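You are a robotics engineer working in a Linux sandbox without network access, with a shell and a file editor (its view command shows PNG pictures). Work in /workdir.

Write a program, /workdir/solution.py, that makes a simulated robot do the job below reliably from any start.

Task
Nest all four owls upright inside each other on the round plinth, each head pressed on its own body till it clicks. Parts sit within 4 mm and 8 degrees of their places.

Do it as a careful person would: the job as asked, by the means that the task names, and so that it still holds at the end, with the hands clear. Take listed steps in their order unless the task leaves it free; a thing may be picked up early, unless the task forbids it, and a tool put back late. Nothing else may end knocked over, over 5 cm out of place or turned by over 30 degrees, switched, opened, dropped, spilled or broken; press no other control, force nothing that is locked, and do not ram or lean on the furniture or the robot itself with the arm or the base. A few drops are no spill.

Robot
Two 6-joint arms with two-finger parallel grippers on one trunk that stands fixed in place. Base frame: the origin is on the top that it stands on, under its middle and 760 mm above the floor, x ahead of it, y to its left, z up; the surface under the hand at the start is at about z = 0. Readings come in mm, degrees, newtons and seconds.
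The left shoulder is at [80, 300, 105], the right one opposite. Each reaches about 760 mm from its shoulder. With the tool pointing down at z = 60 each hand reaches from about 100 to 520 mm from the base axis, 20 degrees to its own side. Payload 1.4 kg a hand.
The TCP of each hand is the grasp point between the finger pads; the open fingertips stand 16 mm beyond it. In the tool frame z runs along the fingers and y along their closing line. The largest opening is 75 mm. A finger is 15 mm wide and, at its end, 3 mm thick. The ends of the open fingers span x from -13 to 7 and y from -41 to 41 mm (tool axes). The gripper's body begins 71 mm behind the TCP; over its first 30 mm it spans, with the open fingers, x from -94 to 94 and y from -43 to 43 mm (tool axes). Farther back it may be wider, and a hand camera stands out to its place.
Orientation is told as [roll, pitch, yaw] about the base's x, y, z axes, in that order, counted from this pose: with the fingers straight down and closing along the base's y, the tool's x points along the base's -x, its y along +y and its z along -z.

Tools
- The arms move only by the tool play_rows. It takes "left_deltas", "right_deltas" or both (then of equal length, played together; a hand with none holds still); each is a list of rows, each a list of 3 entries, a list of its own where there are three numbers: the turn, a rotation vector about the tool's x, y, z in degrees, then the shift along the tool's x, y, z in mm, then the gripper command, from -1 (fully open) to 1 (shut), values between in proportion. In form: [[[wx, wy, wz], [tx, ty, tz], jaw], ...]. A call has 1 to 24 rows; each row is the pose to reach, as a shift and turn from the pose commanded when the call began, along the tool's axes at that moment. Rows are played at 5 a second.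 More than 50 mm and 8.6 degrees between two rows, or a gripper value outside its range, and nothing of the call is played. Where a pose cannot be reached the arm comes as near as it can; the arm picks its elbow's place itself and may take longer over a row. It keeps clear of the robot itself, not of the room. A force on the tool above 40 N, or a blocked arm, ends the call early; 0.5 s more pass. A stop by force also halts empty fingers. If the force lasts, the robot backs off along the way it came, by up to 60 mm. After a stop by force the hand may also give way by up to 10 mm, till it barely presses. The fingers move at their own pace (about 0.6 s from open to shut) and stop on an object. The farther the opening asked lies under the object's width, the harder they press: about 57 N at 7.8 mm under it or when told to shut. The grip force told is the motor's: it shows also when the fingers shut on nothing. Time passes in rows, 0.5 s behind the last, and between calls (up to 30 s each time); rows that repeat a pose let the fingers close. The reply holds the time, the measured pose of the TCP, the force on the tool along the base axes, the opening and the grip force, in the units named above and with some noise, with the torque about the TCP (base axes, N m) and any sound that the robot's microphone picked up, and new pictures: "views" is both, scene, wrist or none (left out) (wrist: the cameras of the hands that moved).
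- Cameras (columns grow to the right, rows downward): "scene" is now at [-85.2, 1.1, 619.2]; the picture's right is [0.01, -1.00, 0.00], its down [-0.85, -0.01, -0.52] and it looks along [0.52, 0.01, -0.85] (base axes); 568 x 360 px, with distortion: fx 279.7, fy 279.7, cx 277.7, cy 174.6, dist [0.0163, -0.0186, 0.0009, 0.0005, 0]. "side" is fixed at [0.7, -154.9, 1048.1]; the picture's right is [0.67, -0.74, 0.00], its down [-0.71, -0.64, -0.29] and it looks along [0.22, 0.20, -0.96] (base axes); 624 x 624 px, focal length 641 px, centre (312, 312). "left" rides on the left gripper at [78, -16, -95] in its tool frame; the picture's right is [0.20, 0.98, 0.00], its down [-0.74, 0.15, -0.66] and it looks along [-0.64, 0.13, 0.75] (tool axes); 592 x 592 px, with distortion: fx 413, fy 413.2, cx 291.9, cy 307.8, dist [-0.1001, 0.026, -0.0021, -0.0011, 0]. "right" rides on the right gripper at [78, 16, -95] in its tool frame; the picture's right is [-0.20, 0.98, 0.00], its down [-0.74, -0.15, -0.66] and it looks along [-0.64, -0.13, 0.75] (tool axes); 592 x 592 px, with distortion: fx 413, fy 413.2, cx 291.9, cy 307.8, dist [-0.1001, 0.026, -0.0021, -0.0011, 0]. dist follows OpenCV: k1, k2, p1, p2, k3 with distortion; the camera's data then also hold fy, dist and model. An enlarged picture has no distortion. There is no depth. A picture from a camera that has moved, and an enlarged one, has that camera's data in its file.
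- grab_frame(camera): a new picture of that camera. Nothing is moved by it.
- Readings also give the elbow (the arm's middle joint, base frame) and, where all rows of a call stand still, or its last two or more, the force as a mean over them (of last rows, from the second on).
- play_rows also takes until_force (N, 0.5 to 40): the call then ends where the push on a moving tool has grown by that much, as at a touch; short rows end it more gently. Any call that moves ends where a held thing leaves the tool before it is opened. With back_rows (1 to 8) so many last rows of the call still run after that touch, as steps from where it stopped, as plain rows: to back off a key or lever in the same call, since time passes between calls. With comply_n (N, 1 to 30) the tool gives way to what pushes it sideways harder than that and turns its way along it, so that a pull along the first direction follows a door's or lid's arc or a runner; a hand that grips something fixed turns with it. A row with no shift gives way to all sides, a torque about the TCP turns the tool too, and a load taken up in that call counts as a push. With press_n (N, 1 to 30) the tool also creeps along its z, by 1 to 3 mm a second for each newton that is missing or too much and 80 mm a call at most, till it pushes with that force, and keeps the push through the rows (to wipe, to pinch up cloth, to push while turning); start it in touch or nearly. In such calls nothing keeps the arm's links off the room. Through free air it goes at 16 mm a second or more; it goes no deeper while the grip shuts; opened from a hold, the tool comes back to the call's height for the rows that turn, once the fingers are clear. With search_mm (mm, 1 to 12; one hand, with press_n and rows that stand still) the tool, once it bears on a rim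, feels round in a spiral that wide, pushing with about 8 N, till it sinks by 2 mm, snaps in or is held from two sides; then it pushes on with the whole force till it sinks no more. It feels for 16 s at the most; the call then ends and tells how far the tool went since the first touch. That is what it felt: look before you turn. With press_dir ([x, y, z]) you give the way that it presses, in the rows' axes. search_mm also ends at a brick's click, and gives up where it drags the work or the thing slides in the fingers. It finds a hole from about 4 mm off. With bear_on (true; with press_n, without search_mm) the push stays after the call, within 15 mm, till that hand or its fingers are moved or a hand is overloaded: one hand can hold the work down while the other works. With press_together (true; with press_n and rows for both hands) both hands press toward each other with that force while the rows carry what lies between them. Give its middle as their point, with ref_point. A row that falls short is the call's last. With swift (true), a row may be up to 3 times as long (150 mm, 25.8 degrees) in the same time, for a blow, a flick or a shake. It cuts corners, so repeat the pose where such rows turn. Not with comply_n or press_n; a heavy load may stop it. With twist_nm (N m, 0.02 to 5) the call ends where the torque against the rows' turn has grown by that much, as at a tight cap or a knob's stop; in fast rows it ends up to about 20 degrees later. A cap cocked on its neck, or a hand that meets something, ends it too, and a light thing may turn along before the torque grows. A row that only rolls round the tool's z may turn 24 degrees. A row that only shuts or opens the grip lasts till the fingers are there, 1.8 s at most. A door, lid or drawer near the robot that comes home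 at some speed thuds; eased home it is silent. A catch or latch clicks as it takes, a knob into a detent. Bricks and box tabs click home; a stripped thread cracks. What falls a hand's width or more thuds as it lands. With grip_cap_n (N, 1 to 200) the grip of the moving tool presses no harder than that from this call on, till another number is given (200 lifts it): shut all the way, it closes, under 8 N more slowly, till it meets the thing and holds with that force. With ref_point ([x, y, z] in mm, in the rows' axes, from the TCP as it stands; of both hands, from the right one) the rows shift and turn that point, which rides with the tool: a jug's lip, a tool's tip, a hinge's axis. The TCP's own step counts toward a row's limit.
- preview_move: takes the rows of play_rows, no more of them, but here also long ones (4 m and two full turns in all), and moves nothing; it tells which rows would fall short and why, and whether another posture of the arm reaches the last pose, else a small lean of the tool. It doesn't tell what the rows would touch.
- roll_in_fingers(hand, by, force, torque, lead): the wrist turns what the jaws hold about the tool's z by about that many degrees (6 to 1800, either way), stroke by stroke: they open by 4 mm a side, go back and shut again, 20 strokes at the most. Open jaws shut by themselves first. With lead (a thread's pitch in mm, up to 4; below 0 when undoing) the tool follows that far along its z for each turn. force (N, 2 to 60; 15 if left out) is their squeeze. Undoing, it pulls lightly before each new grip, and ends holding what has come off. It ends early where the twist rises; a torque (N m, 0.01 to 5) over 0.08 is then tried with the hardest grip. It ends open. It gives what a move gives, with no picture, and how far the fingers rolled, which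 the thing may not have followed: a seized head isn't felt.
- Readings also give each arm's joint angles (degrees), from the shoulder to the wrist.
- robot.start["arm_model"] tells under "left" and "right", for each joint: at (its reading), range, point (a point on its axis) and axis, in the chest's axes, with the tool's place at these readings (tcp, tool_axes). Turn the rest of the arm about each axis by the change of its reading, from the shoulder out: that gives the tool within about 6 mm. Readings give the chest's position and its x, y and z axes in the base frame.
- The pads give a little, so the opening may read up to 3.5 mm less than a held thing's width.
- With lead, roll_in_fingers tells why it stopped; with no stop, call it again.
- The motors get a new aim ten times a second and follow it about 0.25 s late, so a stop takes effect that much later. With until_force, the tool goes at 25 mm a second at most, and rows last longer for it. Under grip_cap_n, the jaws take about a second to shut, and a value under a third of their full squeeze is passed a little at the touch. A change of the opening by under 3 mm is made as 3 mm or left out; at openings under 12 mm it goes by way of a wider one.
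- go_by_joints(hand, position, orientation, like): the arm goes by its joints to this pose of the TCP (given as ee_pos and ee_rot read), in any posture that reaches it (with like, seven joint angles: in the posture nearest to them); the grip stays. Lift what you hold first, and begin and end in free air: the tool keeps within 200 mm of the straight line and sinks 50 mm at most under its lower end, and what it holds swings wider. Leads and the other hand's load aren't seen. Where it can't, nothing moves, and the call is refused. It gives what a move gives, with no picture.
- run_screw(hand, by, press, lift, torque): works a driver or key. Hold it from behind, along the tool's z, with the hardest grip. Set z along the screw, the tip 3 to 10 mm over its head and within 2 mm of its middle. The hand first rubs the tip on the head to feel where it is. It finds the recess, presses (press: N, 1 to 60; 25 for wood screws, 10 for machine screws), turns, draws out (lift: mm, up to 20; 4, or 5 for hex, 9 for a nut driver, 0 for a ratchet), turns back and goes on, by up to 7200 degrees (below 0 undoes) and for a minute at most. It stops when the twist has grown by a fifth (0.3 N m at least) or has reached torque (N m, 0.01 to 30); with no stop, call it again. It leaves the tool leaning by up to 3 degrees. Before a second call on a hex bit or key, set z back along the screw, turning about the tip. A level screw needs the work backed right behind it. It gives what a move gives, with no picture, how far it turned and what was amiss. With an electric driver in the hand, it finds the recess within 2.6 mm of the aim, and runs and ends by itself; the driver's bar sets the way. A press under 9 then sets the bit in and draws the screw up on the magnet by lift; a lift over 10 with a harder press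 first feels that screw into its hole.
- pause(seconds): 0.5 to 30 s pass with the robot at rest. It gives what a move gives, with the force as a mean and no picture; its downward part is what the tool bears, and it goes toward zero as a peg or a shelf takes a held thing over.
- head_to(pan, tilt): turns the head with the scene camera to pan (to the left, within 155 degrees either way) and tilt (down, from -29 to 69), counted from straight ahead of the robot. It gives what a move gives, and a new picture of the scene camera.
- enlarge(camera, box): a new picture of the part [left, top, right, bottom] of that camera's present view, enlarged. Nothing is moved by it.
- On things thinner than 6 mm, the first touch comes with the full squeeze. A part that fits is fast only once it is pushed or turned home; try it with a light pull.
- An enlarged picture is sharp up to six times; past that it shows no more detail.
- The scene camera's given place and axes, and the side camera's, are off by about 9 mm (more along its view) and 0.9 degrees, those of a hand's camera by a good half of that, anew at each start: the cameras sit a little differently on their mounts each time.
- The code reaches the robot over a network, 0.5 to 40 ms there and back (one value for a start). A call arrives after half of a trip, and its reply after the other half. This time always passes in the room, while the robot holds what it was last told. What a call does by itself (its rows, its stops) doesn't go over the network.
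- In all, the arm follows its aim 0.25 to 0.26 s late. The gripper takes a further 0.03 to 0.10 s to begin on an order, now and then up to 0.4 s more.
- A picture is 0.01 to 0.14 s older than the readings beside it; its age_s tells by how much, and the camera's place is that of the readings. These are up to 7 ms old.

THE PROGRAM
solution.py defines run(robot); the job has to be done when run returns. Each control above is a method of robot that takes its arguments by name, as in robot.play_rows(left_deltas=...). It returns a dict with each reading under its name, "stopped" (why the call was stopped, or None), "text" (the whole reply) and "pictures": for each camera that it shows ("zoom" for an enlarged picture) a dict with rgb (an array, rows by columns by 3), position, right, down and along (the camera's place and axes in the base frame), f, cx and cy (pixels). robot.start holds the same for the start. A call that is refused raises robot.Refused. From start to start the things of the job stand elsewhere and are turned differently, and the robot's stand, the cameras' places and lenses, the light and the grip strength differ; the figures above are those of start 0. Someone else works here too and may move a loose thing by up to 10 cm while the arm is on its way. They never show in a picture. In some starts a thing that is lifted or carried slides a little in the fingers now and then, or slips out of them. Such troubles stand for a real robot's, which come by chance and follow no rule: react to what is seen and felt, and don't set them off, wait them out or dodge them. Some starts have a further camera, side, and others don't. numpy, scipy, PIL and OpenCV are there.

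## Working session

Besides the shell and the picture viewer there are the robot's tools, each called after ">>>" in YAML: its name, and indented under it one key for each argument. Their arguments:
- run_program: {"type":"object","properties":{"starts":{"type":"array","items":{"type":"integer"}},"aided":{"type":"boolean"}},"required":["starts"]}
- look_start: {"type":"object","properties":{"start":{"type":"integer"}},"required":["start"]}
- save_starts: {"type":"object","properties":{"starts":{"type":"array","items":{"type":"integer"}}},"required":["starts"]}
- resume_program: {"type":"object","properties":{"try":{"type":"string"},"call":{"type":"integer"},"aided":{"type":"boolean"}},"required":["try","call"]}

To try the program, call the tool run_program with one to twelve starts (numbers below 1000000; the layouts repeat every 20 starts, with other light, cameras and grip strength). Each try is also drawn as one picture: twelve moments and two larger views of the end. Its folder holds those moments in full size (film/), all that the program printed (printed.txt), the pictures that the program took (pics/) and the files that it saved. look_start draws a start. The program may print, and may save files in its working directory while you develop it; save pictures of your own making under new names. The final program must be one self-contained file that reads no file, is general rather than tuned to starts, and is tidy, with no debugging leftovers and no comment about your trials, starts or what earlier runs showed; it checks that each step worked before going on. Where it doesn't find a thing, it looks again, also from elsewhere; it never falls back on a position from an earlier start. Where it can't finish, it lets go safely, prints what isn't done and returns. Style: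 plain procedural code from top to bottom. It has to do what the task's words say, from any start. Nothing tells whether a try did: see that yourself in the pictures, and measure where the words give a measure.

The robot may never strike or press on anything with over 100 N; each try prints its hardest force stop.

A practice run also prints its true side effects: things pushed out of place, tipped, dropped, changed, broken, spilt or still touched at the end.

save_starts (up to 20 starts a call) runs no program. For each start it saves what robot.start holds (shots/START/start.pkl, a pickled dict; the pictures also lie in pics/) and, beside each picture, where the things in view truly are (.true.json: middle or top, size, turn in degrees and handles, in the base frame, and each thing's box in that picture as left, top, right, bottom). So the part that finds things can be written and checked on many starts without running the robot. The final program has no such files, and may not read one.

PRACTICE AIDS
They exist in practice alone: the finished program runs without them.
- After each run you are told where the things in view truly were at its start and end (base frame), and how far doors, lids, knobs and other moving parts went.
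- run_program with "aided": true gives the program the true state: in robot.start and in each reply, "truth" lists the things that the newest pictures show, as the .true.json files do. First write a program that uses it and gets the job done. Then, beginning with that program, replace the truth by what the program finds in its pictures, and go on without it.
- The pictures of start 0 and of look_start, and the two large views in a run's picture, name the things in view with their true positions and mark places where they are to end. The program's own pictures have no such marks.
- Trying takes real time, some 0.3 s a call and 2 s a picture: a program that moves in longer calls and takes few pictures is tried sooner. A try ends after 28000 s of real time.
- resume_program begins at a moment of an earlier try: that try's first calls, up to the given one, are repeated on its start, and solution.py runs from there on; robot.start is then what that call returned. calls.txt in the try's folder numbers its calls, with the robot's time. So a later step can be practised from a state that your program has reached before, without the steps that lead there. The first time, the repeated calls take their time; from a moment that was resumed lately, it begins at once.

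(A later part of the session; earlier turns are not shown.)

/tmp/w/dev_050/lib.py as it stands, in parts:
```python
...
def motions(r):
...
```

```bash
cd /workdir; sed -n 421,660p dev/p5_job.py
```

```text
        if paint_on(view, loose, part.colour) >= paint_on(view, loose, base.part.colour):
            seen = best_of([seen, loose])
        seated = in_place(seen, base)
        trace_nest(view, seen, base, 'loose seated %d' % seated)  #D
    if seated and part.kind != 'head':
        if part.kind == 'baby':
            view = behind(view, surface_of(seen)[surface_of(seen)[:, 2] > seen.centre[2] + 5])
        view.bodies = [base]
        for body in (body for body in ORDER[1:3] if body in cell.in_nest + [part]):
            ring = fit(view, nested(body, base), (3, 3, 2, 2, 1.2, 1), 2)
            if ring.match > 0.5:
                cell.play[body.name] = ring.centre - nested(body, base).centre
            trace('   play', body.name, ring.centre - nested(body, base).centre, ring.match)  #D
    return base, seen, seated


def in_place(seen, base):
    part, off = seen.part, seen.centre - nested(seen.part, base).centre
    return (seen.match > 0.5 and length(square_to(off, base.axis)) < (2.5 if part in OUTERMOST else 5)
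            and abs(off @ base.axis) < (8 if part.kind == 'head' else 4) and angle(seen.axis, base.axis) < 8)


def off_seat(cell, view, body, parts):
    """Whether the large body, with these parts in it, clearly does not stand in the plinth's hollow."""
    view = behind(view, *(surface_of(nested(part, body)) for part in parts))
    plinth = best_of([fit(view, nested(PLINTH, body)), search(view, cell.plinth, 35)])
    trace_nest(view, body, plinth, 'seat')  #D
    return min(body.match, plinth.match) > 0.55 and not in_place(body, plinth)


def reseat(cell, parts):
    """If the large body stands askew on the plinth, lift it with these parts in it and set it down straight."""
    cell.askew, cell.reseats = False, cell.reseats + 1
    view = nest_view(cell, 'left' if cell.plinth.centre[1] > 0 else 'right', parts[-1], 35)
    body = search(view, nested(LARGE_OWL if LARGE_HEAD in parts else LARGE_BODY, cell.plinth), 35, 30)
    if angle(body.axis, UP) > 35 or not off_seat(cell, view, body, parts):
        return
    known, cell.in_nest = cell.in_nest, parts
    try:
        grip = take(cell, body)
        cell.in_nest, cell.play = [], {}
        put_in(cell, grip)
    finally:
        cell.in_nest = known
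    lift(cell, grip.hand, 160)


def crown_offset(thing, base):
    """From where the top of a dome belongs to its highest point."""
    part = thing.part
    crown = point_of(thing, part.height - 0.9 * part.radius) + base.axis * 0.9 * part.radius
    return crown - point_of(base, part.seat + part.height - base.part.seat)


def point_at(cell, hand, part, base, offset):
    """Bring the shut fingertips over a spot at an offset from where the part's top belongs. Returns the base anew."""
    set_fingers(cell, hand, 0, grip_cap_n=GRIP_FORCE)
    for height in (22, 9):
        here, way = way_to(cell, hand, FINGERTIP, base, part.seat + part.height, offset)
        go_joints(cell, hand, raised(hand, facing_pose(hand, here + way, FINGERTIP), height), pace=15)
        view = look(cell, hand, [base.centre, here + way], 42)
        base = find_base(cell, view, base, 4, part)
        trace_seen(view, 'base', base)  #D
    return base


def nudge(cell, hand, baby, base):
    """Brush the leaning baby's dome toward the middle, so that its foot comes free and it sinks."""
    part, offset = baby.part, crown_offset(baby, base)
    side, level = unit(square_to(offset, base.axis)), max(offset @ base.axis - 7, -1)
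    base = point_at(cell, hand, part, base, 32 * side + (level + 3) * base.axis)
    for far in (32, 24, 17, 10):
        here, way = way_to(cell, hand, FINGERTIP, base, part.seat + part.height + level, far * side)
        steer(cell, hand, FINGERTIP, here + way, 1.5, 4)
        trace_seen(look(cell, hand, [baby.centre], 60), 'nudged', baby, quiet=True)  #D
    go_joints(cell, hand, raised(hand, joints(cell, hand), 35), pace=12)


def press(cell, hand, head, base):
    """Press the head down with the shut fingertips, harder and harder, till it clicks."""
    part, offset = head.part, crown_offset(head, base)
    base = point_at(cell, hand, part, base, offset)
    here, way = way_to(cell, hand, FINGERTIP, base, part.seat + part.height + 2.5, offset)
    miss = steer(cell, hand, FINGERTIP, here + way, 0.8)
    trace('tip miss', miss)  #D
    lower_by_shoulder(cell, hand, FINGERTIP, 2 - miss[2])
    start = joints(cell, hand)
    lead = np.degrees(np.degrees(-jacobian(hand, start, FINGERTIP)[2]) / STIFFNESS)
    for force in range(5, PRESS_FORCE + 1, 3):
        heard = cell.clicked
        go_joints(cell, hand, start + lead * force + STICKS * [0, 1, 1, 0, 0, 0], pace=10)
        slip = pose(cell, hand)[0] - tool_pose(hand, start)[0]
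        trace('press', force, cell.read[hand + '_wrist_force'], 'slip', slip, 'CLICK' * cell.clicked)  #D
        if heard or np.linalg.norm(slip[:2]) > 9:
            break
    trace_seen(look(cell, hand, [head.centre], 60), 'pressed', head, quiet=True)  #D
    go_joints(cell, hand, start, pace=10)
    go_joints(cell, hand, raised(hand, start, 35), pace=12)


# ---------------------------------------------------------------- the job

def lookout(heading, roll):
    """Joint angles that hold a hand high over the table."""
    return np.array([heading, -15, 95, 86, 90, roll], float)


def check_camera(cell, hand):
    """Where the fingers have not shown clearly, measure the hand's camera again over other ground."""
    for heading, roll in ((45, 0), (45, 60), (10, -60)):
        if cell.cameras[hand].match < 0.8:
            use(cell, hand)
            travel(cell, hand, lookout(heading, roll))
            picture = cell.robot.grab_frame(camera=hand)['pictures'][hand]
            cell.cameras[hand] = best_of([cell.cameras[hand], mounted_camera(cell, hand, picture)])


def find_loose(cell, part, misses):
    """Look for the part on the table with the head. After a miss, also to the sides and with the other cameras;
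    after two, a poorer likeness will do."""
    widely, least = misses > 0, 0.62 if misses < 2 else 0.45
    for hand in SIDE:
        park(cell, hand)
    looks = [('scene', 25), ('scene', -25)] * widely + [('scene', 0)]
    for name, pan in looks + [('side', 0)] * (widely and 'side' in cell.robot.start['pictures']):
        reply = cell.robot.head_to(pan=pan, tilt=58) if name == 'scene' else cell.robot.grab_frame(camera=name)
        cell.cameras[name] = make_view(reply['pictures'][name], table_colour(reply['pictures'][name]))
        cell.cameras[name].position += cell.head_error * (name == 'scene')
        thing = survey(cell, part, name, least)
        if thing:
            return thing
    for hand in SIDE if widely else ():
        use(cell, hand)
        for heading, roll in ((0, 90), (35, 90), (70, 90), (35, 0), (35, -90), (0, -90)):
            travel(cell, hand, lookout(heading, roll))
            thing = survey(cell, part, hand, least)
            if thing:
                return thing
    return None


def recover(cell):
    """Put back what is still held, and clear the hands."""
    for attempt in range(3):
        try:
            if cell.holding:
                hand, taken_at = cell.holding.hand, cell.holding.taken_at
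                lifted = pose(cell, hand)[0][2] > tool_pose(hand, taken_at)[0][2] + 5
                if lifted and holds(cell, hand, cell.holding.part) and attempt == 0:
                    lift(cell, hand, carrying_level(cell) + 30)
                    let_down(cell, hand, taken_at)
                else:
                    let_go(cell, hand, 5)
            for hand in SIDE:
                park(cell, hand)
            return
        except cell.faults as trouble:
            print('while clearing the hands: %s' % trouble)


def make_sure(cell, part, swap):
    """Inspect the part in the nest and help it home, with the nearer hand or else the other.

    Returns whether it is done, and where it shows.
    """
    busy = [hand for hand in SIDE if hand not in cell.parked and SIDE[hand] * cell.plinth.centre[1] > -35]
    hand = busy[0] if busy else 'left' if (cell.plinth.centre[1] > 0) != swap else 'right'
    base, seen, seated = inspect(cell, hand, part)
    for _ in range(3):
        if part.kind == 'head' and seated and not cell.clicked:
            press(cell, hand, seen, base)
        elif part.kind == 'baby' and not seated and seen.match > 0.5 and length(crown_offset(seen, base)) < 18:
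            nudge(cell, hand, seen, base)
        else:
            break
        base, seen, seated = inspect(cell, hand, part)
    if part.kind == 'head' and seated and not cell.clicked:
        raise Trouble('it has not clicked')
    return seated or part.kind == 'head' and cell.clicked, seen if seen.match > 0.5 else None


def nest_part(cell, part):
    """Bring one part into its place, looking anew after each thing that goes wrong. Returns whether it is there."""
    thing, put, swap, misses = None, False, False, 0
    cell.clicked, cell.tried, cell.reseats = False, [], 0
    for _ in range(16):
        try:
            if thing is None and (cell.nest_lost or not put):
                thing = find_loose(cell, part, misses)
                misses = 0 if thing else misses + 1
            if cell.askew and cell.in_nest and cell.reseats < 4:
                reseat(cell, cell.in_nest + [part] * (put and not thing))
            if thing:
                misses = min(misses, 1)
                grip, thing, put, misses = take(cell, thing), None, False, 0
                if grip.stopover:
                    stop_over(cell, grip)
                    cell.tried.pop()
                    continue
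                put_in(cell, grip)
                put = True
            if cell.plinth is None:
                raise NestLost('the plinth is not to be seen')
            done, thing = make_sure(cell, part, swap)
            if done:
                return True
            put = False
            print('%s: it is not in its place' % part.name)
        except cell.faults as trouble:
            print('%s: %s' % (part.name, trouble))
            trace('TROUBLE', trouble, *([] if isinstance(trouble, Trouble) else [__import__('traceback').format_exc().replace('\n', ' ')]))  #D
            if isinstance(trouble, NestLost):
                cell.nest_lost = cell.askew = True
            thing, swap = None, put and not swap
            recover(cell)
        if misses > 2:
            break
    return False


def run(robot):
    cell = begin(robot)
    for hand in SIDE:
        try:
            check_camera(cell, hand)
        except cell.faults as trouble:
            print('while measuring the %s camera: %s' % (hand, trouble))
    for part in ORDER:
        trace('=====', part.name, cell.read['clock'])  #D
        if not nest_part(cell, part):
            break
        cell.in_nest.append(part)
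    recover(cell)
    left = [part.name for part in ORDER if part not in cell.in_nest] + ['seating on the plinth'] * bool(cell.askew)
    print('Not done: ' + ', '.join(left) if left else 'All four owls are nested, and each head has clicked.')
```

```bash
cd /workdir; cat dev/lib.py | head -50; cat dev/p9_debug.py; grep -n "large head\|steer to\|TROUBLE" runs/050_start2128/trace.txt | tail -60
```

```text
import pickle,numpy as np,glob,json,sys
exec(''.join(l for f in ('p1_see.py','p2_arm.py','p3_look.py','p4_plan.py','p5_job.py') for l in open('/workdir/dev/'+f) if not l.rstrip().endswith('#D')))
np.set_printoptions(precision=2,suppress=True,linewidth=220)
PARTS={p.name:p for p in ORDER+[PLINTH,LARGE_OWL]}
def pad(t): return np.array(t if len(t)==3 else [5.15,*t])
def rundir(r): return sorted(glob.glob('/workdir/runs/%s*'%r))[0]
def load(r): return pickle.load(open(rundir(r)+'/log.pkl','rb'))
def view_of(r,n,calls=None,seen=None):
    if calls is None: calls,seen=load(r)
    cam,p=list(calls[n][2]['pictures'].items())[0]
    e=[s for s in seen if s[0]==n]
    files=sorted((f for f in glob.glob(rundir(r)+'/pics/*.png') if '/000_' not in f),key=lambda f:int(f.split('/')[-1].split('_')[0]))
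    k=sum(1 for c in calls[1:n] if not isinstance(c[2],str) and c[2]['pictures'])
    p=dict(p,rgb=cv2.imread(files[k])[...,::-1])
    v=make_view(p,pad(e[0][2]['table']) if e else table_colour(p))
    if e: v.position,v.axes=e[0][2]['position'],e[0][2]['axes']
    return v,[posed(PARTS[a],b,c,d) for s in e for a,b,c,d in s[3]]
def motions(r):
    calls,_=load(r);aim={};out=[]
    c=SimpleNamespace(read=calls[0][2])
    for h in SIDE: aim[h]=pose(c,h)
    for n,(name,k,rep) in enumerate(calls):
        if isinstance(rep,str) or 'left_ee_pos' not in rep: continue
        new=SimpleNamespace(read=rep)
        if name=='go_by_joints': aim[k['hand']]=np.array(k['position']),Rotation.from_euler('xyz',k['orientation'],degrees=True).as_matrix()@POINTING_DOWN
        if name=='play_rows':
            h='left' if 'left_deltas' in k else 'right';x=k[h+'_deltas'][-1];p,R=aim[h];a0=joint_angles(h,p,R)
            aim[h]=p+R@np.array(x[1]),R@turn(np.radians(x[0]))
            out.append(SimpleNamespace(n=n,hand=h,rows=len(k[h+'_deltas']),a0=a0,a1=joint_angles(h,*aim[h]),q0=joints(c,h),q1=joints(new,h),rep=rep))
            if rep['stopped']: aim[h]=pose(new,h)
        c=new
    return out
def draw(view,things,tag=''):
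    img=np.ascontiguousarray(np.clip(view.rgb,0,255).astype(np.uint8))
    for t in things:
        p,n,k=edges_of(view,t);s=scale_at(view,t.centre);m,c=seek_edges(view,t.part.colour,p,n,k,1,s)
        for q,ok,vis in zip(project(view,p),(np.abs(m)<max(0.3,0.9/s))&(c>0.5),unhidden(view,p)):
            if vis: cv2.circle(img,(int(q[0]*4),int(q[1]*4)),4,(0,255,255) if ok else (255,0,255),-1,cv2.LINE_AA,2)
    cv2.putText(img,tag,(4,22),0,0.7,(255,255,255),2)
    return img


import pickle
np.set_printoptions(precision=2, suppress=True, linewidth=200)
DBG = SimpleNamespace(calls=[], seen=[], n=0, keys=None, truth={}, draw=True)
def fmt(x):
    if isinstance(x, np.ndarray): return '[' + ' '.join(('%.2f' if np.abs(x).max() <= 1.001 else '%.1f') % v for v in x.ravel()) + ']'
    if isinstance(x, float): return '%.2f' % x
    if isinstance(x, tuple): return ' '.join(map(fmt, x))
    return str(x)
def trace(*a):
    with open('trace.txt', 'a') as f: f.write('%d ' % DBG.n + ' '.join(map(fmt, a)) + '\n')
def overlay(view, tag, things):
    DBG.seen.append((DBG.n, tag, {k: getattr(view, k) for k in ('position', 'axes', 'focal', 'middle', 'table')}, [(t.part.name, t.centre, t.axis, t.match) for t in things]))
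    if not DBG.draw: return
    if getattr(DBG, 'at', None) != DBG.n: DBG.img = np.ascontiguousarray(np.clip(view.rgb, 0, 255).astype(np.uint8)); DBG.at = DBG.n
    img = DBG.img
    for t in things:
        if t.match < 0.3: continue
        p, n, k = edges_of(view, t); s = scale_at(view, t.centre)
        m, c = seek_edges(view, t.part.colour, p, n, k, 1, s)
        for q, ok, vis in zip(project(view, p), (np.abs(m) < max(0.3, 0.9 / s)) & (c > 0.5), unhidden(view, p)):
            if vis: cv2.circle(img, (int(q[0] * 4), int(q[1] * 4)), 4, (0, 255, 255) if ok else (255, 0, 255), -1, cv2.LINE_AA, 2)
    cv2.putText(img, '%d %s' % (DBG.n, tag[:22]), (4, 22), 0, 0.7, (255, 255, 255), 2)
    cv2.imwrite('v%03d.jpg' % DBG.n, img[..., ::-1])
def tilt_of(t): return '%.0f' % angle(t.axis, UP)
def trace_seen(view, tag, t, quiet=False):
    overlay(view, tag, [t])
    if not quiet or t.match > 0.4: trace('  ', tag, t.part.name, t.centre, t.axis, 'm', t.match)
def trace_nest(view, t, base, tag='nest'):
    overlay(view, tag, [t, base]); off = point_of(t, 0) - point_of(base, -base.part.seat)
    trace('  ', tag, 'foot %.1f' % (off @ base.axis), 'off', square_to(off, base.axis)[:2], 'tilt %.1f' % angle(t.axis, base.axis), 'm', t.match, base.match, 'base', base.centre, base.axis[:2])
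def trace_things(things):
    for t in things:
        true = DBG.truth.get(t.part.name)
        trace('  thing', t.part.name, t.centre.round(), 'tilt', tilt_of(t), 'm', t.match, *(['true', true['centre'], true['tilt']] if true else []))
class Logged:
    def __init__(s, robot): s.robot = robot; s.start = robot.start; s.Refused = robot.Refused; DBG.keys = set(robot.start); DBG.calls.append(('start', {}, s.strip(robot.start)))
    def strip(s, r): return {**{k: v for k, v in r.items() if k != 'pictures'}, 'pictures': {c: {k: v for k, v in p.items() if k != 'rgb'} for c, p in r.get('pictures', {}).items()}}
    def __getattr__(s, name):
        def call(**k):
            DBG.n += 1
            try: r = getattr(s.robot, name)(**k)
            except s.Refused as e: DBG.calls.append((name, k, str(e))); trace('REFUSED', name, e); raise
            DBG.calls.append((name, k, s.strip(r)))
            for t in r.get('truth', []): DBG.truth[t['name'].replace('owl ', '').replace(' owl', '')] = t
            if 'clock' in r:
                odd = [l for l in r['text'].split('\n') if l.split(':')[0] not in DBG.keys and 'joints allow' not in l and 'mean force' not in l and 'stops so far' not in l and 'picture' not in l.lower() and l.strip()]
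                if odd and name == 'play_rows': trace('TEXT', str(odd)[:300])
            return r
        return call
real_run = run
def run(robot):
    try: real_run(Logged(robot))
    finally: pickle.dump((DBG.calls, DBG.seen), open('log.pkl', 'wb'))
24:62 steer to 21 by [0.7 -1.2 0.3]
26:65 steer to 13.50 by [0.5 0.0 -6.6]
82:179 steer to 64 by [-4.5 -8.0 -20.5]
84:186 steer to 41.24 by [-0.5 -0.2 -21.9]
86:189 steer to 41.24 by [-0.46 0.95 0.22]
88:194 steer to 33.24 by [0.6 0.1 -7.8]
107:241 steer to 64 by [-3.1 -2.6 -20.2]
109:244 steer to 56.26 by [0.0 1.0 -7.9]
111:248 steer to 48.26 by [-0.0 -0.2 -6.7]
131:295 steer to 64 by [-5.0 -4.5 -20.2]
133:297 steer to 48.04 by [0.8 -0.9 -16.4]
135:302 steer to 40.04 by [-0.1 0.2 -7.9]
155:345 steer to 70 by [0.6 -1.4 -26.9]
157:352 steer to 64 by [0.3 0.1 -5.0]
159:357 steer to 64 by [0.74 0.50 -0.28]
161:362 steer to 55.68 by [-0.0 0.3 -9.0]
190:431 steer to 79 by [0.2 -0.5 -35.4]
192:435 steer to 70 by [-0.1 0.7 -6.6]
194:438 steer to 70 by [-1.4 -0.5 0.6]
196:442 steer to 64 by [-0.1 -0.5 -4.9]
198:447 steer to 56 by [0.1 0.3 -6.4]
213:475 ===== large head 370.30
214:484    spot far 1.03 paper 0 large head [224.8 201.8 14.0] [0.03 0.04 1.00] m 0.86
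216:484   thing large head [216.0 196.0 32.0] tilt 3 m 0.86
219:489    again large head [213.4 203.4 28.6] [0.04 -0.06 1.00] m 0.95
220:493    follow large head [213.8 200.4 31.1] [0.02 -0.05 1.00] m 0.93
221:497    follow large head [214.4 198.9 31.2] [0.03 -0.04 1.00] m 0.94
224:500 TROUBLE the left arm stopped: stopped in row 4 (left hand): the held thing left the tool; the commanded pose is now the measured one
225:513    spot far 1.03 paper 0 large head [221.5 209.3 14.0] [0.03 0.04 1.00] m 0.87
227:513   thing large head [212.0 204.0 32.0] tilt 3 m 0.87
230:519    again large head [207.6 208.5 40.2] [-0.03 -0.03 1.00] m 0.90
231:523    follow large head [203.6 207.1 40.2] [-0.02 -0.03 1.00] m 0.92
232:529    follow large head [205.0 205.1 40.5] [-0.02 -0.03 1.00] m 0.93
234:542    follow large head [191.3 203.3 171.2] [-0.07 -0.08 0.99] m 0.92
238:560 steer to 93 by [4.4 -3.3 -24.6]
240:570 steer to 93 by [2.0 4.9 0.1]
242:581 steer to 70 by [-0.3 0.4 -21.8]
244:592 steer to 70 by [-0.9 -0.8 -4.7]
246:601 steer to 70 by [0.6 -1.6 -0.3]
250:614 steer to 93 by [6.6 -3.6 -24.2]
252:625 steer to 93 by [-0.76 0.47 -0.62]
254:636 steer to 70 by [0.2 0.4 -23.7]
258:651 steer to 93 by [6.9 -2.0 -28.3]
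260:662 steer to 93 by [0.5 2.1 -0.8]
262:673 steer to 93 by [1.6 1.3 0.8]
264:684 steer to 93 by [0.5 1.5 0.8]
266:695 steer to 70 by [0.6 0.1 -23.2]
269:698 TROUBLE the large head does not go in
271:726    spot far 1.03 paper 0 large head [211.8 205.6 14.6] [0.02 0.04 1.00] m 0.91
273:726   thing large head [203.0 200.0 32.0] tilt 3 m 0.91
276:731    again large head [201.4 207.0 28.5] [0.04 -0.05 1.00] m 0.88
277:735    follow large head [201.9 204.1 31.1] [0.02 -0.05 1.00] m 0.95
278:739    follow large head [202.1 201.3 31.4] [0.03 -0.05 1.00] m 0.92
280:745    follow large head [202.2 198.1 155.8] [0.02 -0.05 1.00] m 0.86
284:757 steer to 93 by [2.6 -3.0 -33.4]
286:759 steer to 70 by [-0.3 -0.5 -22.8]
288:761 steer to 70 by [0.71 -0.40 -0.81]
290:763 steer to 64 by [-0.2 0.2 -6.2]
292:765 steer to 60 by [-0.1 -0.1 -2.8]
304:789    pressed large head [252.6 -79.3 84.3] [-0.03 -0.00 1.00] m 0.91
```

```bash
cd /workdir/dev; cat > /tmp/w/s1.py <<'E'
exec(open('/workdir/dev/lib.py').read())
for m in motions('050_start2128'):
    if 486<=m.n<=600 or 745<m.n<770: print(m.n,m.hand,m.rows,'aim-now',m.a1-m.q1,'dq',m.q1-m.q0,'F',m.rep[m.hand+'_wrist_force'], (m.rep['stopped'] or '')[:30])
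E
python /tmp/w/s1.py; sed -n 213,240p ../runs/050_start2128/trace.txt
```

```text
488 left 10 aim-now [-0.02 -0.31  0.63  0.18 -0.02  0.19] dq [62.18  1.07 37.04  4.9   1.35 16.87] F [1.1, 0.2, 1.3] 
492 left 5 aim-now [ 0.25  0.33  0.38 -0.28  0.58  0.37] dq [  1.76   5.88  11.81 -14.24   4.09   0.83] F [-0.2, -0.2, 1.7] 
494 left 2 aim-now [ 0.   -0.11  0.72 -0.52  0.42  0.37] dq [ 0.83  0.32  1.9  -2.71  0.37  0.61] F [-0.2, 0.0, 1.6] 
495 left 1 aim-now [-0.07 -0.26  0.46 -0.24  0.29  0.16] dq [ 0.07  0.03  0.97 -0.8   0.56  0.58] F [1.6, -0.1, 0.4] 
496 left 3 aim-now [-0.21  0.05  0.45 -0.3  -0.06 -0.33] dq [-0.13  1.03  3.82 -5.21 -0.11 -0.15] F [1.3, 1.0, 0.7] 
498 left 2 aim-now [-0.11  0.25  0.12 -0.03 -0.08 -0.18] dq [ 0.02  3.38  0.06 -1.1   0.05  0.05] F [0.3, 0.3, 0.1] 
499 left 1 aim-now [-0.22 -0.02  0.08 -0.06 -0.09 -0.3 ] dq [0.11 0.27 0.03 0.02 0.01 0.12] F [0.1, 0.9, 0.7] 
500 left 8 aim-now [  0.38   0.1  -16.16  15.69   0.08   0.36] dq [  0.31  -2.18 -11.08  13.7   -0.     0.32] F [0.2, -0.4, 0.4] stopped in row 4 (left hand): 
501 left 1 aim-now [-0.06 -0.05  0.06 -0.04 -0.1  -0.06] dq [ 0.06  0.05 -0.06  0.04  0.1   0.06] F [-0.7, 0.3, -0.1] 
502 left 1 aim-now [-0.1  -0.05  0.05 -0.05 -0.1  -0.1 ] dq [ 0.04 -0.    0.    0.01  0.    0.04] F [0.4, 0.0, 0.2] 
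504 left 1 aim-now [ 0.06 -0.29 -0.48  0.56 -0.02  0.05] dq [-0.16 -0.05 -3.89  4.11 -0.08 -0.15] F [-1.3, -0.4, -1.1] 
506 left 11 aim-now [ 0.04 -0.43  0.27 -0.24 -0.37 -0.27] dq [-64.64  -9.44 -41.22   1.61  -5.34 -18.67] F [-0.2, -1.8, -1.1] 
517 right 24 aim-now [-0.22  1.48 -1.65  0.44  0.4  -0.45] dq [ 95.06  56.51 -26.61  -1.67  -1.7   -0.77] F [1.1, 0.7, 0.5] 
518 right 2 aim-now [-0.26  2.32 -2.72  0.71  0.42 -0.5 ] dq [ 7.92  4.03 -1.29 -0.33 -0.18 -0.1 ] F [0.0, -4.5, -1.0] 
522 right 5 aim-now [-0.16  1.13 -0.32 -0.13  1.16 -0.14] dq [  1.65   5.43   5.06 -15.94   1.79   0.45] F [1.6, 1.7, 0.5] 
524 right 2 aim-now [-0.23  0.5  -1.2   0.46  0.93 -0.22] dq [ 0.4  -0.09  4.79 -3.6   0.25  0.43] F [0.9, 1.9, 0.9] 
525 right 1 aim-now [-0.39  0.94 -2.03  0.82  1.19 -0.37] dq [-0.07  0.06 -0.36  0.09  0.66 -0.06] F [0.5, -1.8, 0.6] 
526 right 3 aim-now [-0.48  0.5   0.98 -0.91  0.27 -0.52] dq [ 0.28  0.08  3.18 -3.85 -0.02  0.34] F [0.5, 0.4, 1.1] 
527 right 1 aim-now [-0.66  0.88 -0.52  0.17  0.57 -0.78] dq [-0.3   0.11  2.48 -1.99 -0.04 -0.27] F [-2.0, -4.0, -0.4] 
528 right 1 aim-now [-0.73  0.73 -0.38  0.15  0.83 -0.94] dq [-0.11  0.54 -1.64  1.1   0.05 -0.1 ] F [-0.3, -3.5, -1.0] 
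530 right 1 aim-now [-0.58  1.04 -0.29  0.41  0.91 -0.46] dq [0.3  0.17 0.14 0.19 0.5  0.18] F [-0.7, -0.5, 0.3] 
531 right 1 aim-now [-0.4   1.06 -0.64 -0.17  0.79 -0.32] dq [0.16 0.04 0.52 0.34 1.18 0.14] F [-1.6, -4.3, -0.3] 
532 right 1 aim-now [-0.36  0.29 -0.18 -0.36  1.1  -0.14] dq [ 0.21 -0.01 -0.07 -0.82  0.2   0.01] F [-0.4, 1.0, 0.3] 
533 right 1 aim-now [-0.57  0.14 -0.11 -0.14  0.88 -0.34] dq [ 0.42 -0.03  0.04 -0.    0.95  0.29] F [-0.2, 0.5, 0.9] 
534 right 1 aim-now [-0.43  0.01 -0.16 -0.12  0.73 -0.32] dq [0.21 0.04 0.11 0.06 1.6  0.18] F [0.5, 2.0, 0.6] 
535 right 1 aim-now [-0.32 -0.03 -0.06 -0.52  0.97 -0.35] dq [ 0.15  0.04 -0.   -0.01  0.41  0.22] F [-0.1, 0.8, 0.2] 
536 right 1 aim-now [-0.48 -0.06  0.05 -0.5   0.67 -0.37] dq [ 0.35  0.05 -0.07 -0.14  0.92  0.23] F [0.8, 0.8, 0.3] 
537 right 1 aim-now [-0.39  0.07 -0.08 -0.21  0.99 -0.14] dq [ 0.19 -0.09  0.1   0.    0.9  -0.  ] F [1.0, 4.0, 1.2] 
538 right 1 aim-now [-0.28 -0.03  0.   -0.19  1.19 -0.26] dq [ 0.12  0.06 -0.04  0.11  0.5   0.2 ] F [0.7, 0.3, -0.6] 
539 right 1 aim-now [-0.27 -0.05 -0.06 -0.24  0.99 -0.15] dq [ 0.16  0.04  0.07 -0.39  0.73  0.05] F [-0.4, 0.0, 1.0] 
540 right 1 aim-now [-0.29  0.07 -0.07  0.2   0.83 -0.43] dq [ 0.02 -0.13  0.   -0.43  0.16  0.28] F [0.6, 1.8, 0.8] 
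541 right 8 aim-now [-0.43  0.72 -0.35 -0.22  0.66 -0.3 ] dq [  1.06   0.48 -29.52  25.44  -0.37   0.86] F [1.7, 2.6, 2.0] 
544 right 1 aim-now [-0.41  0.74 -0.42 -0.18  0.62 -0.37] dq [-0.02 -0.02  0.07 -0.03  0.04  0.07] F [-0.1, 0.5, 0.0] 
547 right 12 aim-now [-0.75 -0.15 -0.1  -0.27  0.24 -0.73] dq [-25.95 -57.03  72.56  -9.69  -9.46 -10.64] F [1.4, 2.0, 1.6] 
549 right 2 aim-now [-0.6  -0.2  -0.1  -0.49  0.51 -0.78] dq [ -0.66 -11.77  15.05 -18.07   0.89  -1.02] F [0.5, 0.8, 0.2] 
551 right 4 aim-now [-0.13  0.64 -0.42  0.18  1.06 -0.06] dq [-0.11  5.    0.38  0.49  0.82 -0.22] F [-0.2, -0.9, -0.3] 
552 right 1 aim-now [-0.11 -0.41 -0.04 -0.82  0.79 -0.13] dq [ 0.06 -0.17 -0.12 -0.22  0.05  0.11] F [0.7, 1.2, 0.7] 
553 right 1 aim-now [-0.21  0.02 -0.09 -0.49  0.79 -0.22] dq [ 0.17 -0.18  0.07 -0.21  0.24  0.17] F [0.8, -0.6, 0.1] 
554 right 1 aim-now [-0.08  0.01 -0.04 -0.68  1.2  -0.09] dq [0. 0. 0. 0. 0. 0.] F [1.1, -0.1, 0.6] 
555 right 1 aim-now [ 0.03 -0.01 -0.03 -0.78  1.3  -0.06] dq [-0.07  0.01  0.02 -0.03  0.02  0.03] F [0.2, 0.3, 0.1] 
556 right 1 aim-now [-0.11  0.04 -0.04 -0.82  1.   -0.38] dq [ 0.12 -0.04  0.03 -0.1   0.33  0.35] F [0.8, -0.1, -0.7] 
557 right 1 aim-now [-0.43  0.14 -0.05 -0.79  0.61 -0.49] dq [ 0.39 -0.13  0.04 -0.19  0.79  0.34] F [1.0, -0.1, 0.2] 
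558 right 1 aim-now [-0.09  0.05 -0.03 -0.87  1.08 -0.2 ] dq [-0.08  0.01  0.01  0.04  0.32  0.  ] F [0.1, -0.2, -1.3] 
559 right 1 aim-now [-0.48 -0.01  0.02 -0.68  0.47 -0.48] dq [ 0.44  0.03 -0.03 -0.32 -0.19  0.4 ] F [0.1, -1.6, -1.0] 
560 right 2 aim-now [-0.16  0.56 -0.01 -0.28  0.99 -0.16] dq [-0.03  0.28  0.02  1.18  0.93 -0.03] F [0.5, -1.0, 0.1] 
562 right 1 aim-now [-0.3   0.13 -0.04 -1.03  0.49 -0.23] dq [ 0.23  0.1   0.04 -0.45 -1.18  0.17] F [0.7, -1.2, -0.9] 
563 right 1 aim-now [-0.26  0.1  -0.03 -1.19  0.83 -0.45] dq [ 0.15 -0.05  0.01  0.01  0.55  0.36] F [0.8, 1.2, -0.5] 
564 right 1 aim-now [-0.29 -0.    0.   -1.05  0.7  -0.35] dq [ 0.18  0.04 -0.01 -0.29  0.57  0.16] F [0.6, 0.2, 0.8] 
565 right 1 aim-now [-0.11 -0.    0.02 -1.18  1.13 -0.14] dq [ 0.    0.   -0.02  0.02  0.    0.  ] F [1.4, 0.1, -0.1] 
566 right 1 aim-now [-0.59 -0.    0.03 -0.95  0.54 -0.44] dq [ 0.54  0.   -0.02 -0.33  0.71  0.38] F [1.3, -0.1, -0.9] 
567 right 1 aim-now [-0.38  0.33 -0.13 -0.76  0.98 -0.24] dq [ 0.15 -0.33  0.14 -0.18  0.59  0.06] F [0.7, 0.2, 0.5] 
568 right 1 aim-now [-0.38  0.31 -0.07 -0.85  0.99 -0.38] dq [ 0.22  0.88  0.02 -0.18  0.23  0.28] F [-0.4, -0.7, -0.1] 
569 right 1 aim-now [-0.54  0.14 -0.04 -0.34  0.68 -0.46] dq [ 0.39 -0.02  0.01  0.06  0.84  0.31] F [0.7, -0.4, 0.2] 
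570 right 1 aim-now [-0.33  0.07 -0.   -0.19  0.8  -0.26] dq [ 0.12 -0.01 -0.01  0.06  0.67  0.08] F [1.2, -0.5, 0.0] 
572 right 4 aim-now [-0.21  1.69 -0.25  0.47 -0.18 -0.13] dq [ 0.07  3.57  0.25 -0.97 -0.22  0.02] F [-1.7, -1.4, 2.4] 
573 right 1 aim-now [-0.35  1.08  0.3   0.48 -0.13 -0.26] dq [ 0.27  0.43 -0.4   0.14  0.56  0.21] F [-0.8, -0.5, 1.9] 
574 right 1 aim-now [-0.17  1.43  0.13  0.99  0.05 -0.03] dq [ 0.03  0.17 -0.01  0.    0.28 -0.08] F [0.3, -1.5, 2.5] 
575 right 1 aim-now [ 0.03  1.27  0.35  0.82 -0.27  0.  ] dq [-0.09  0.3  -0.3   0.31 -0.06 -0.01] F [-0.2, -1.1, 4.2] 
576 right 1 aim-now [-0.19  1.33  0.39  1.09 -0.56 -0.16] dq [ 0.2   0.33 -0.25  0.14  0.03  0.16] F [0.3, -1.1, 3.2] 
577 right 1 aim-now [-0.27  1.22  0.6   1.02 -0.48 -0.02] dq [ 0.2   0.49 -0.45  0.43  0.25 -0.04] F [0.1, -0.6, 2.5] 
578 right 1 aim-now [-0.45  1.46  0.38  1.36 -0.46  0.  ] dq [ 0.34  0.32 -0.14  0.22  0.87 -0.01] F [0.6, -2.2, 2.2] 
579 right 1 aim-now [-0.6   1.52  0.23  1.61 -0.78 -0.1 ] dq [ 0.43  0.16 -0.08  0.01  0.27  0.1 ] F [1.1, -1.5, 3.8] 
580 right 1 aim-now [-0.25  1.65  0.08  1.76  0.1  -0.03] dq [ 0.    0.01  0.01  0.06  0.21 -0.01] F [-0.1, 0.4, 3.1] 
581 right 1 aim-now [-0.21  1.63  0.06  1.73 -0.12 -0.1 ] dq [ 0.11  0.01 -0.03  0.12  0.17  0.09] F [0.9, -1.1, 3.4] 
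583 right 1 aim-now [-0.09  1.18  0.28  0.47 -0.06  0.13] dq [ 0.01  0.3  -0.25  0.02  0.01 -0.17] F [-1.1, -1.2, 3.2] 
584 right 1 aim-now [-0.21  1.36  0.25  0.78 -0.47 -0.  ] dq [ 0.17  0.18 -0.14  0.07  0.05  0.06] F [-0.5, -1.2, 1.8] 
585 right 1 aim-now [-0.28  1.31  0.39  0.8  -0.47 -0.06] dq [ 0.19  0.32 -0.29  0.25  0.28  0.06] F [-0.4, -1.7, 3.5] 
586 right 1 aim-now [-0.43  1.51  0.19  1.18 -0.54 -0.01] dq [ 0.32  0.21 -0.03  0.02  0.94 -0.02] F [-0.5, -1.4, 2.7] 
587 right 1 aim-now [-0.2   1.35  0.4   1.11 -0.57  0.07] dq [ 0.03  0.37 -0.32  0.24 -0.   -0.08] F [0.0, -0.9, 2.3] 
588 right 1 aim-now [-0.3   1.16  0.07  0.32 -0.11 -0.16] dq [ 0.22  0.61  0.08  1.22 -0.55  0.19] F [0.3, -1.0, 0.1] 
589 right 2 aim-now [-0.38  0.11  0.1  -0.84  0.57 -0.23] dq [ 0.26  0.17 -0.07 -0.6   0.32  0.17] F [0.1, -0.4, -0.9] 
590 right 1 aim-now [-0.33  0.06  0.03 -0.37  0.88 -0.15] dq [ 0.18 -0.01  0.01  0.09  0.25  0.06] F [0.9, -0.1, -0.1] 
591 right 1 aim-now [-0.42  0.22  0.05 -0.94  0.72 -0.41] dq [ 0.28 -0.2  -0.04  0.06  0.56  0.35] F [1.2, 0.9, 0.3] 
592 right 1 aim-now [-0.1   0.09  0.01 -0.96  1.26 -0.19] dq [-0.07 -0.    0.02 -0.02  0.12  0.03] F [0.0, -1.2, 0.3] 
594 right 1 aim-now [-0.46  0.09 -0.07  0.11  0.3  -0.34] dq [ 0.42 -0.06  0.07  0.41  0.39  0.27] F [1.2, 0.1, -0.4] 
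595 right 1 aim-now [-0.48 -0.    0.02 -0.58  0.55 -0.48] dq [ 0.29  0.04 -0.05  0.04  0.58  0.35] F [0.8, 0.0, -0.2] 
596 right 1 aim-now [-0.4  -0.01  0.   -0.61  0.75 -0.29] dq [ 0.21  0.01  0.   -0.03  0.45  0.09] F [1.5, 1.3, 0.7] 
597 right 1 aim-now [-0.55 -0.07  0.05 -0.58  0.7  -0.56] dq [ 0.39  0.06 -0.05 -0.14  0.51  0.44] F [1.7, -0.8, 0.2] 
598 right 1 aim-now [-0.45  0.04  0.02 -0.48  0.95 -0.33] dq [ 0.23 -0.07  0.01  0.25  0.57  0.1 ] F [0.2, -1.5, -1.1] 
599 right 1 aim-now [-0.38  0.04 -0.03 -0.7   0.97 -0.49] dq [ 0.2  -0.02  0.04 -0.05  0.48  0.36] F [0.2, -0.7, -0.4] 
600 right 1 aim-now [-0.57 -0.03  0.1  -0.93  0.65 -0.47] dq [ 0.42  0.05 -0.11  0.08  0.85  0.28] F [0.6, -0.8, -0.4] 
747 left 1 aim-now [ 0.31  0.18 -0.39  0.08  0.12  0.39] dq [ 0.02 -0.02  0.01  0.01  0.    0.02] F [-1.1, 0.9, -2.1] 
750 left 11 aim-now [ 0.03  1.25 -1.21 -0.13 -0.19 -0.51] dq [ 28.23  45.91 -48.64  -3.38  -9.26 -45.43] F [-1.0, 3.2, -1.7] 
752 left 3 aim-now [ 0.19  0.8  -0.71 -0.33  0.37 -0.12] dq [ 0.16  0.26 -0.22 -7.33  0.34 -0.23] F [-0.8, 1.5, 0.9] 
754 left 5 aim-now [-0.07  0.84 -0.06  0.05  0.11 -0.14] dq [ 0.15  4.48 -0.22 -0.83  0.44  0.09] F [0.9, -0.2, 0.8] 
755 left 1 aim-now [ 0.    0.84 -0.29  0.41  0.2  -0.03] dq [-0.03  0.12  0.26  0.14  0.37 -0.02] F [-0.7, -1.1, 0.9] 
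756 left 1 aim-now [ 0.1   0.29 -0.12  0.18 -0.29 -0.01] dq [-0.1  -0.01  0.01 -0.02 -0.3   0.  ] F [0.8, -1.9, 0.4] 
757 left 1 aim-now [ 0.02  0.04  0.08 -0.07 -0.53 -0.03] dq [ 0.02  0.08 -0.13  0.15 -0.1   0.03] F [-0.2, -0.7, 0.2] 
759 left 4 aim-now [-0.    0.9  -0.32 -0.01 -0.28  0.05] dq [ 0.01  2.86  0.35 -0.52 -0.15 -0.06] F [-1.5, 2.9, -0.9] 
761 left 1 aim-now [-0.    0.16 -0.05 -0.34  0.2   0.02] dq [ 0.    0.12 -0.08 -0.13  0.21  0.  ] F [-1.2, 1.1, -0.3] 
763 left 2 aim-now [-0.05  0.32  0.15 -0.21  0.02 -0.05] dq [ 0.05  1.1  -0.17  0.07  0.06  0.06] F [-1.9, 2.2, -1.9] 
765 left 1 aim-now [ 0.02  0.29  0.15 -0.03  0.04  0.01] dq [-0.04  0.64 -0.09 -0.05 -0.03 -0.03] F [0.2, 1.0, -0.6] 
767 left 1 aim-now [-0.    0.18 -0.07  0.3   0.01 -0.  ] dq [ 0.01 -0.04  0.15 -0.31  0.01  0.01] F [0.4, -2.1, 1.8] 
768 left 1 aim-now [ 0.05  0.19 -0.11  0.03  0.03  0.04] dq [-0.05 -0.01  0.04  0.27 -0.02 -0.05] F [0.0, -0.1, 0.2] 
769 left 4 aim-now [ 0.   -0.75  0.01 -0.14  0.11 -0.04] dq [-0.   -5.54 -0.01  0.14 -0.11  0.04] F [0.8, -3.5, 0.8] 
475 ===== large head 370.30
484    spot far 1.03 paper 0 large head [224.8 201.8 14.0] [0.03 0.04 1.00] m 0.86
484    lead 0.86
484   thing large head [216.0 196.0 32.0] tilt 3 m 0.86
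484   thing plinth [255.0 -81.0 9.0] tilt 0 m 0.00
486 grip left cost -0.6 + 0.1 lean 12 q [30.0 -18.0 139.0 48.0 90.0 16.0] [63.0 34.0 67.0 67.0 91.0 3.0]  [255.5 -80.9 87.0] [0.00 -0.00 1.00]
489    again large head [213.4 203.4 28.6] [0.04 -0.06 1.00] m 0.95
493    follow large head [213.8 200.4 31.1] [0.02 -0.05 1.00] m 0.93
497    follow large head [214.4 198.9 31.2] [0.03 -0.04 1.00] m 0.94
498 pinch miss [-0.2 0.2 1.2]
500 TEXT ['stopped in row 4 (left hand): the held thing left the tool; the commanded pose is now the measured one']
500 TROUBLE the left arm stopped: stopped in row 4 (left hand): the held thing left the tool; the commanded pose is now the measured one
513    spot far 1.03 paper 0 large head [221.5 209.3 14.0] [0.03 0.04 1.00] m 0.87
513    lead 0.87
513   thing large head [212.0 204.0 32.0] tilt 3 m 0.87
513   thing plinth [253.0 -74.0 9.0] tilt 0 m 0.00
515 grip right cost 0.7 + 0.3 lean 26 q [73.0 48.0 57.0 52.0 88.0 -2.0] [50.0 -9.0 122.0 42.0 92.0 5.0]  [253.2 -73.8 87.0] [-0.00 0.00 1.00]
519    again large head [207.6 208.5 40.2] [-0.03 -0.03 1.00] m 0.90
523    follow large head [203.6 207.1 40.2] [-0.02 -0.03 1.00] m 0.92
529    follow large head [205.0 205.1 40.5] [-0.02 -0.03 1.00] m 0.93
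539 pinch miss [0.9 -0.8 -1.4]
542    follow large head [191.3 203.3 171.2] [-0.07 -0.08 0.99] m 0.92
542 held [1.1 -0.3 5.8] [-0.44 -0.05 -0.89] open 56.60
548    nest foot 126.9 off [-20.8 -5.6] tilt 3.1 m 0.81 0.75 base [253.8 -79.6 42.1] [-0.04 -0.02]
550    nest foot 117.6 off [-4.4 3.3] tilt 12.7 m 0.80 0.86 base [253.3 -79.9 43.9] [-0.04 -0.02]
560 steer to 93 by [4.4 -3.3 -24.6]
561    nest foot 92.9 off [-2.0 -4.9] tilt 7.2 m 0.85 0.76 base [251.7 -79.3 42.6] [-0.03 -0.02]
570 steer to 93 by [2.0 4.9 0.1]
```

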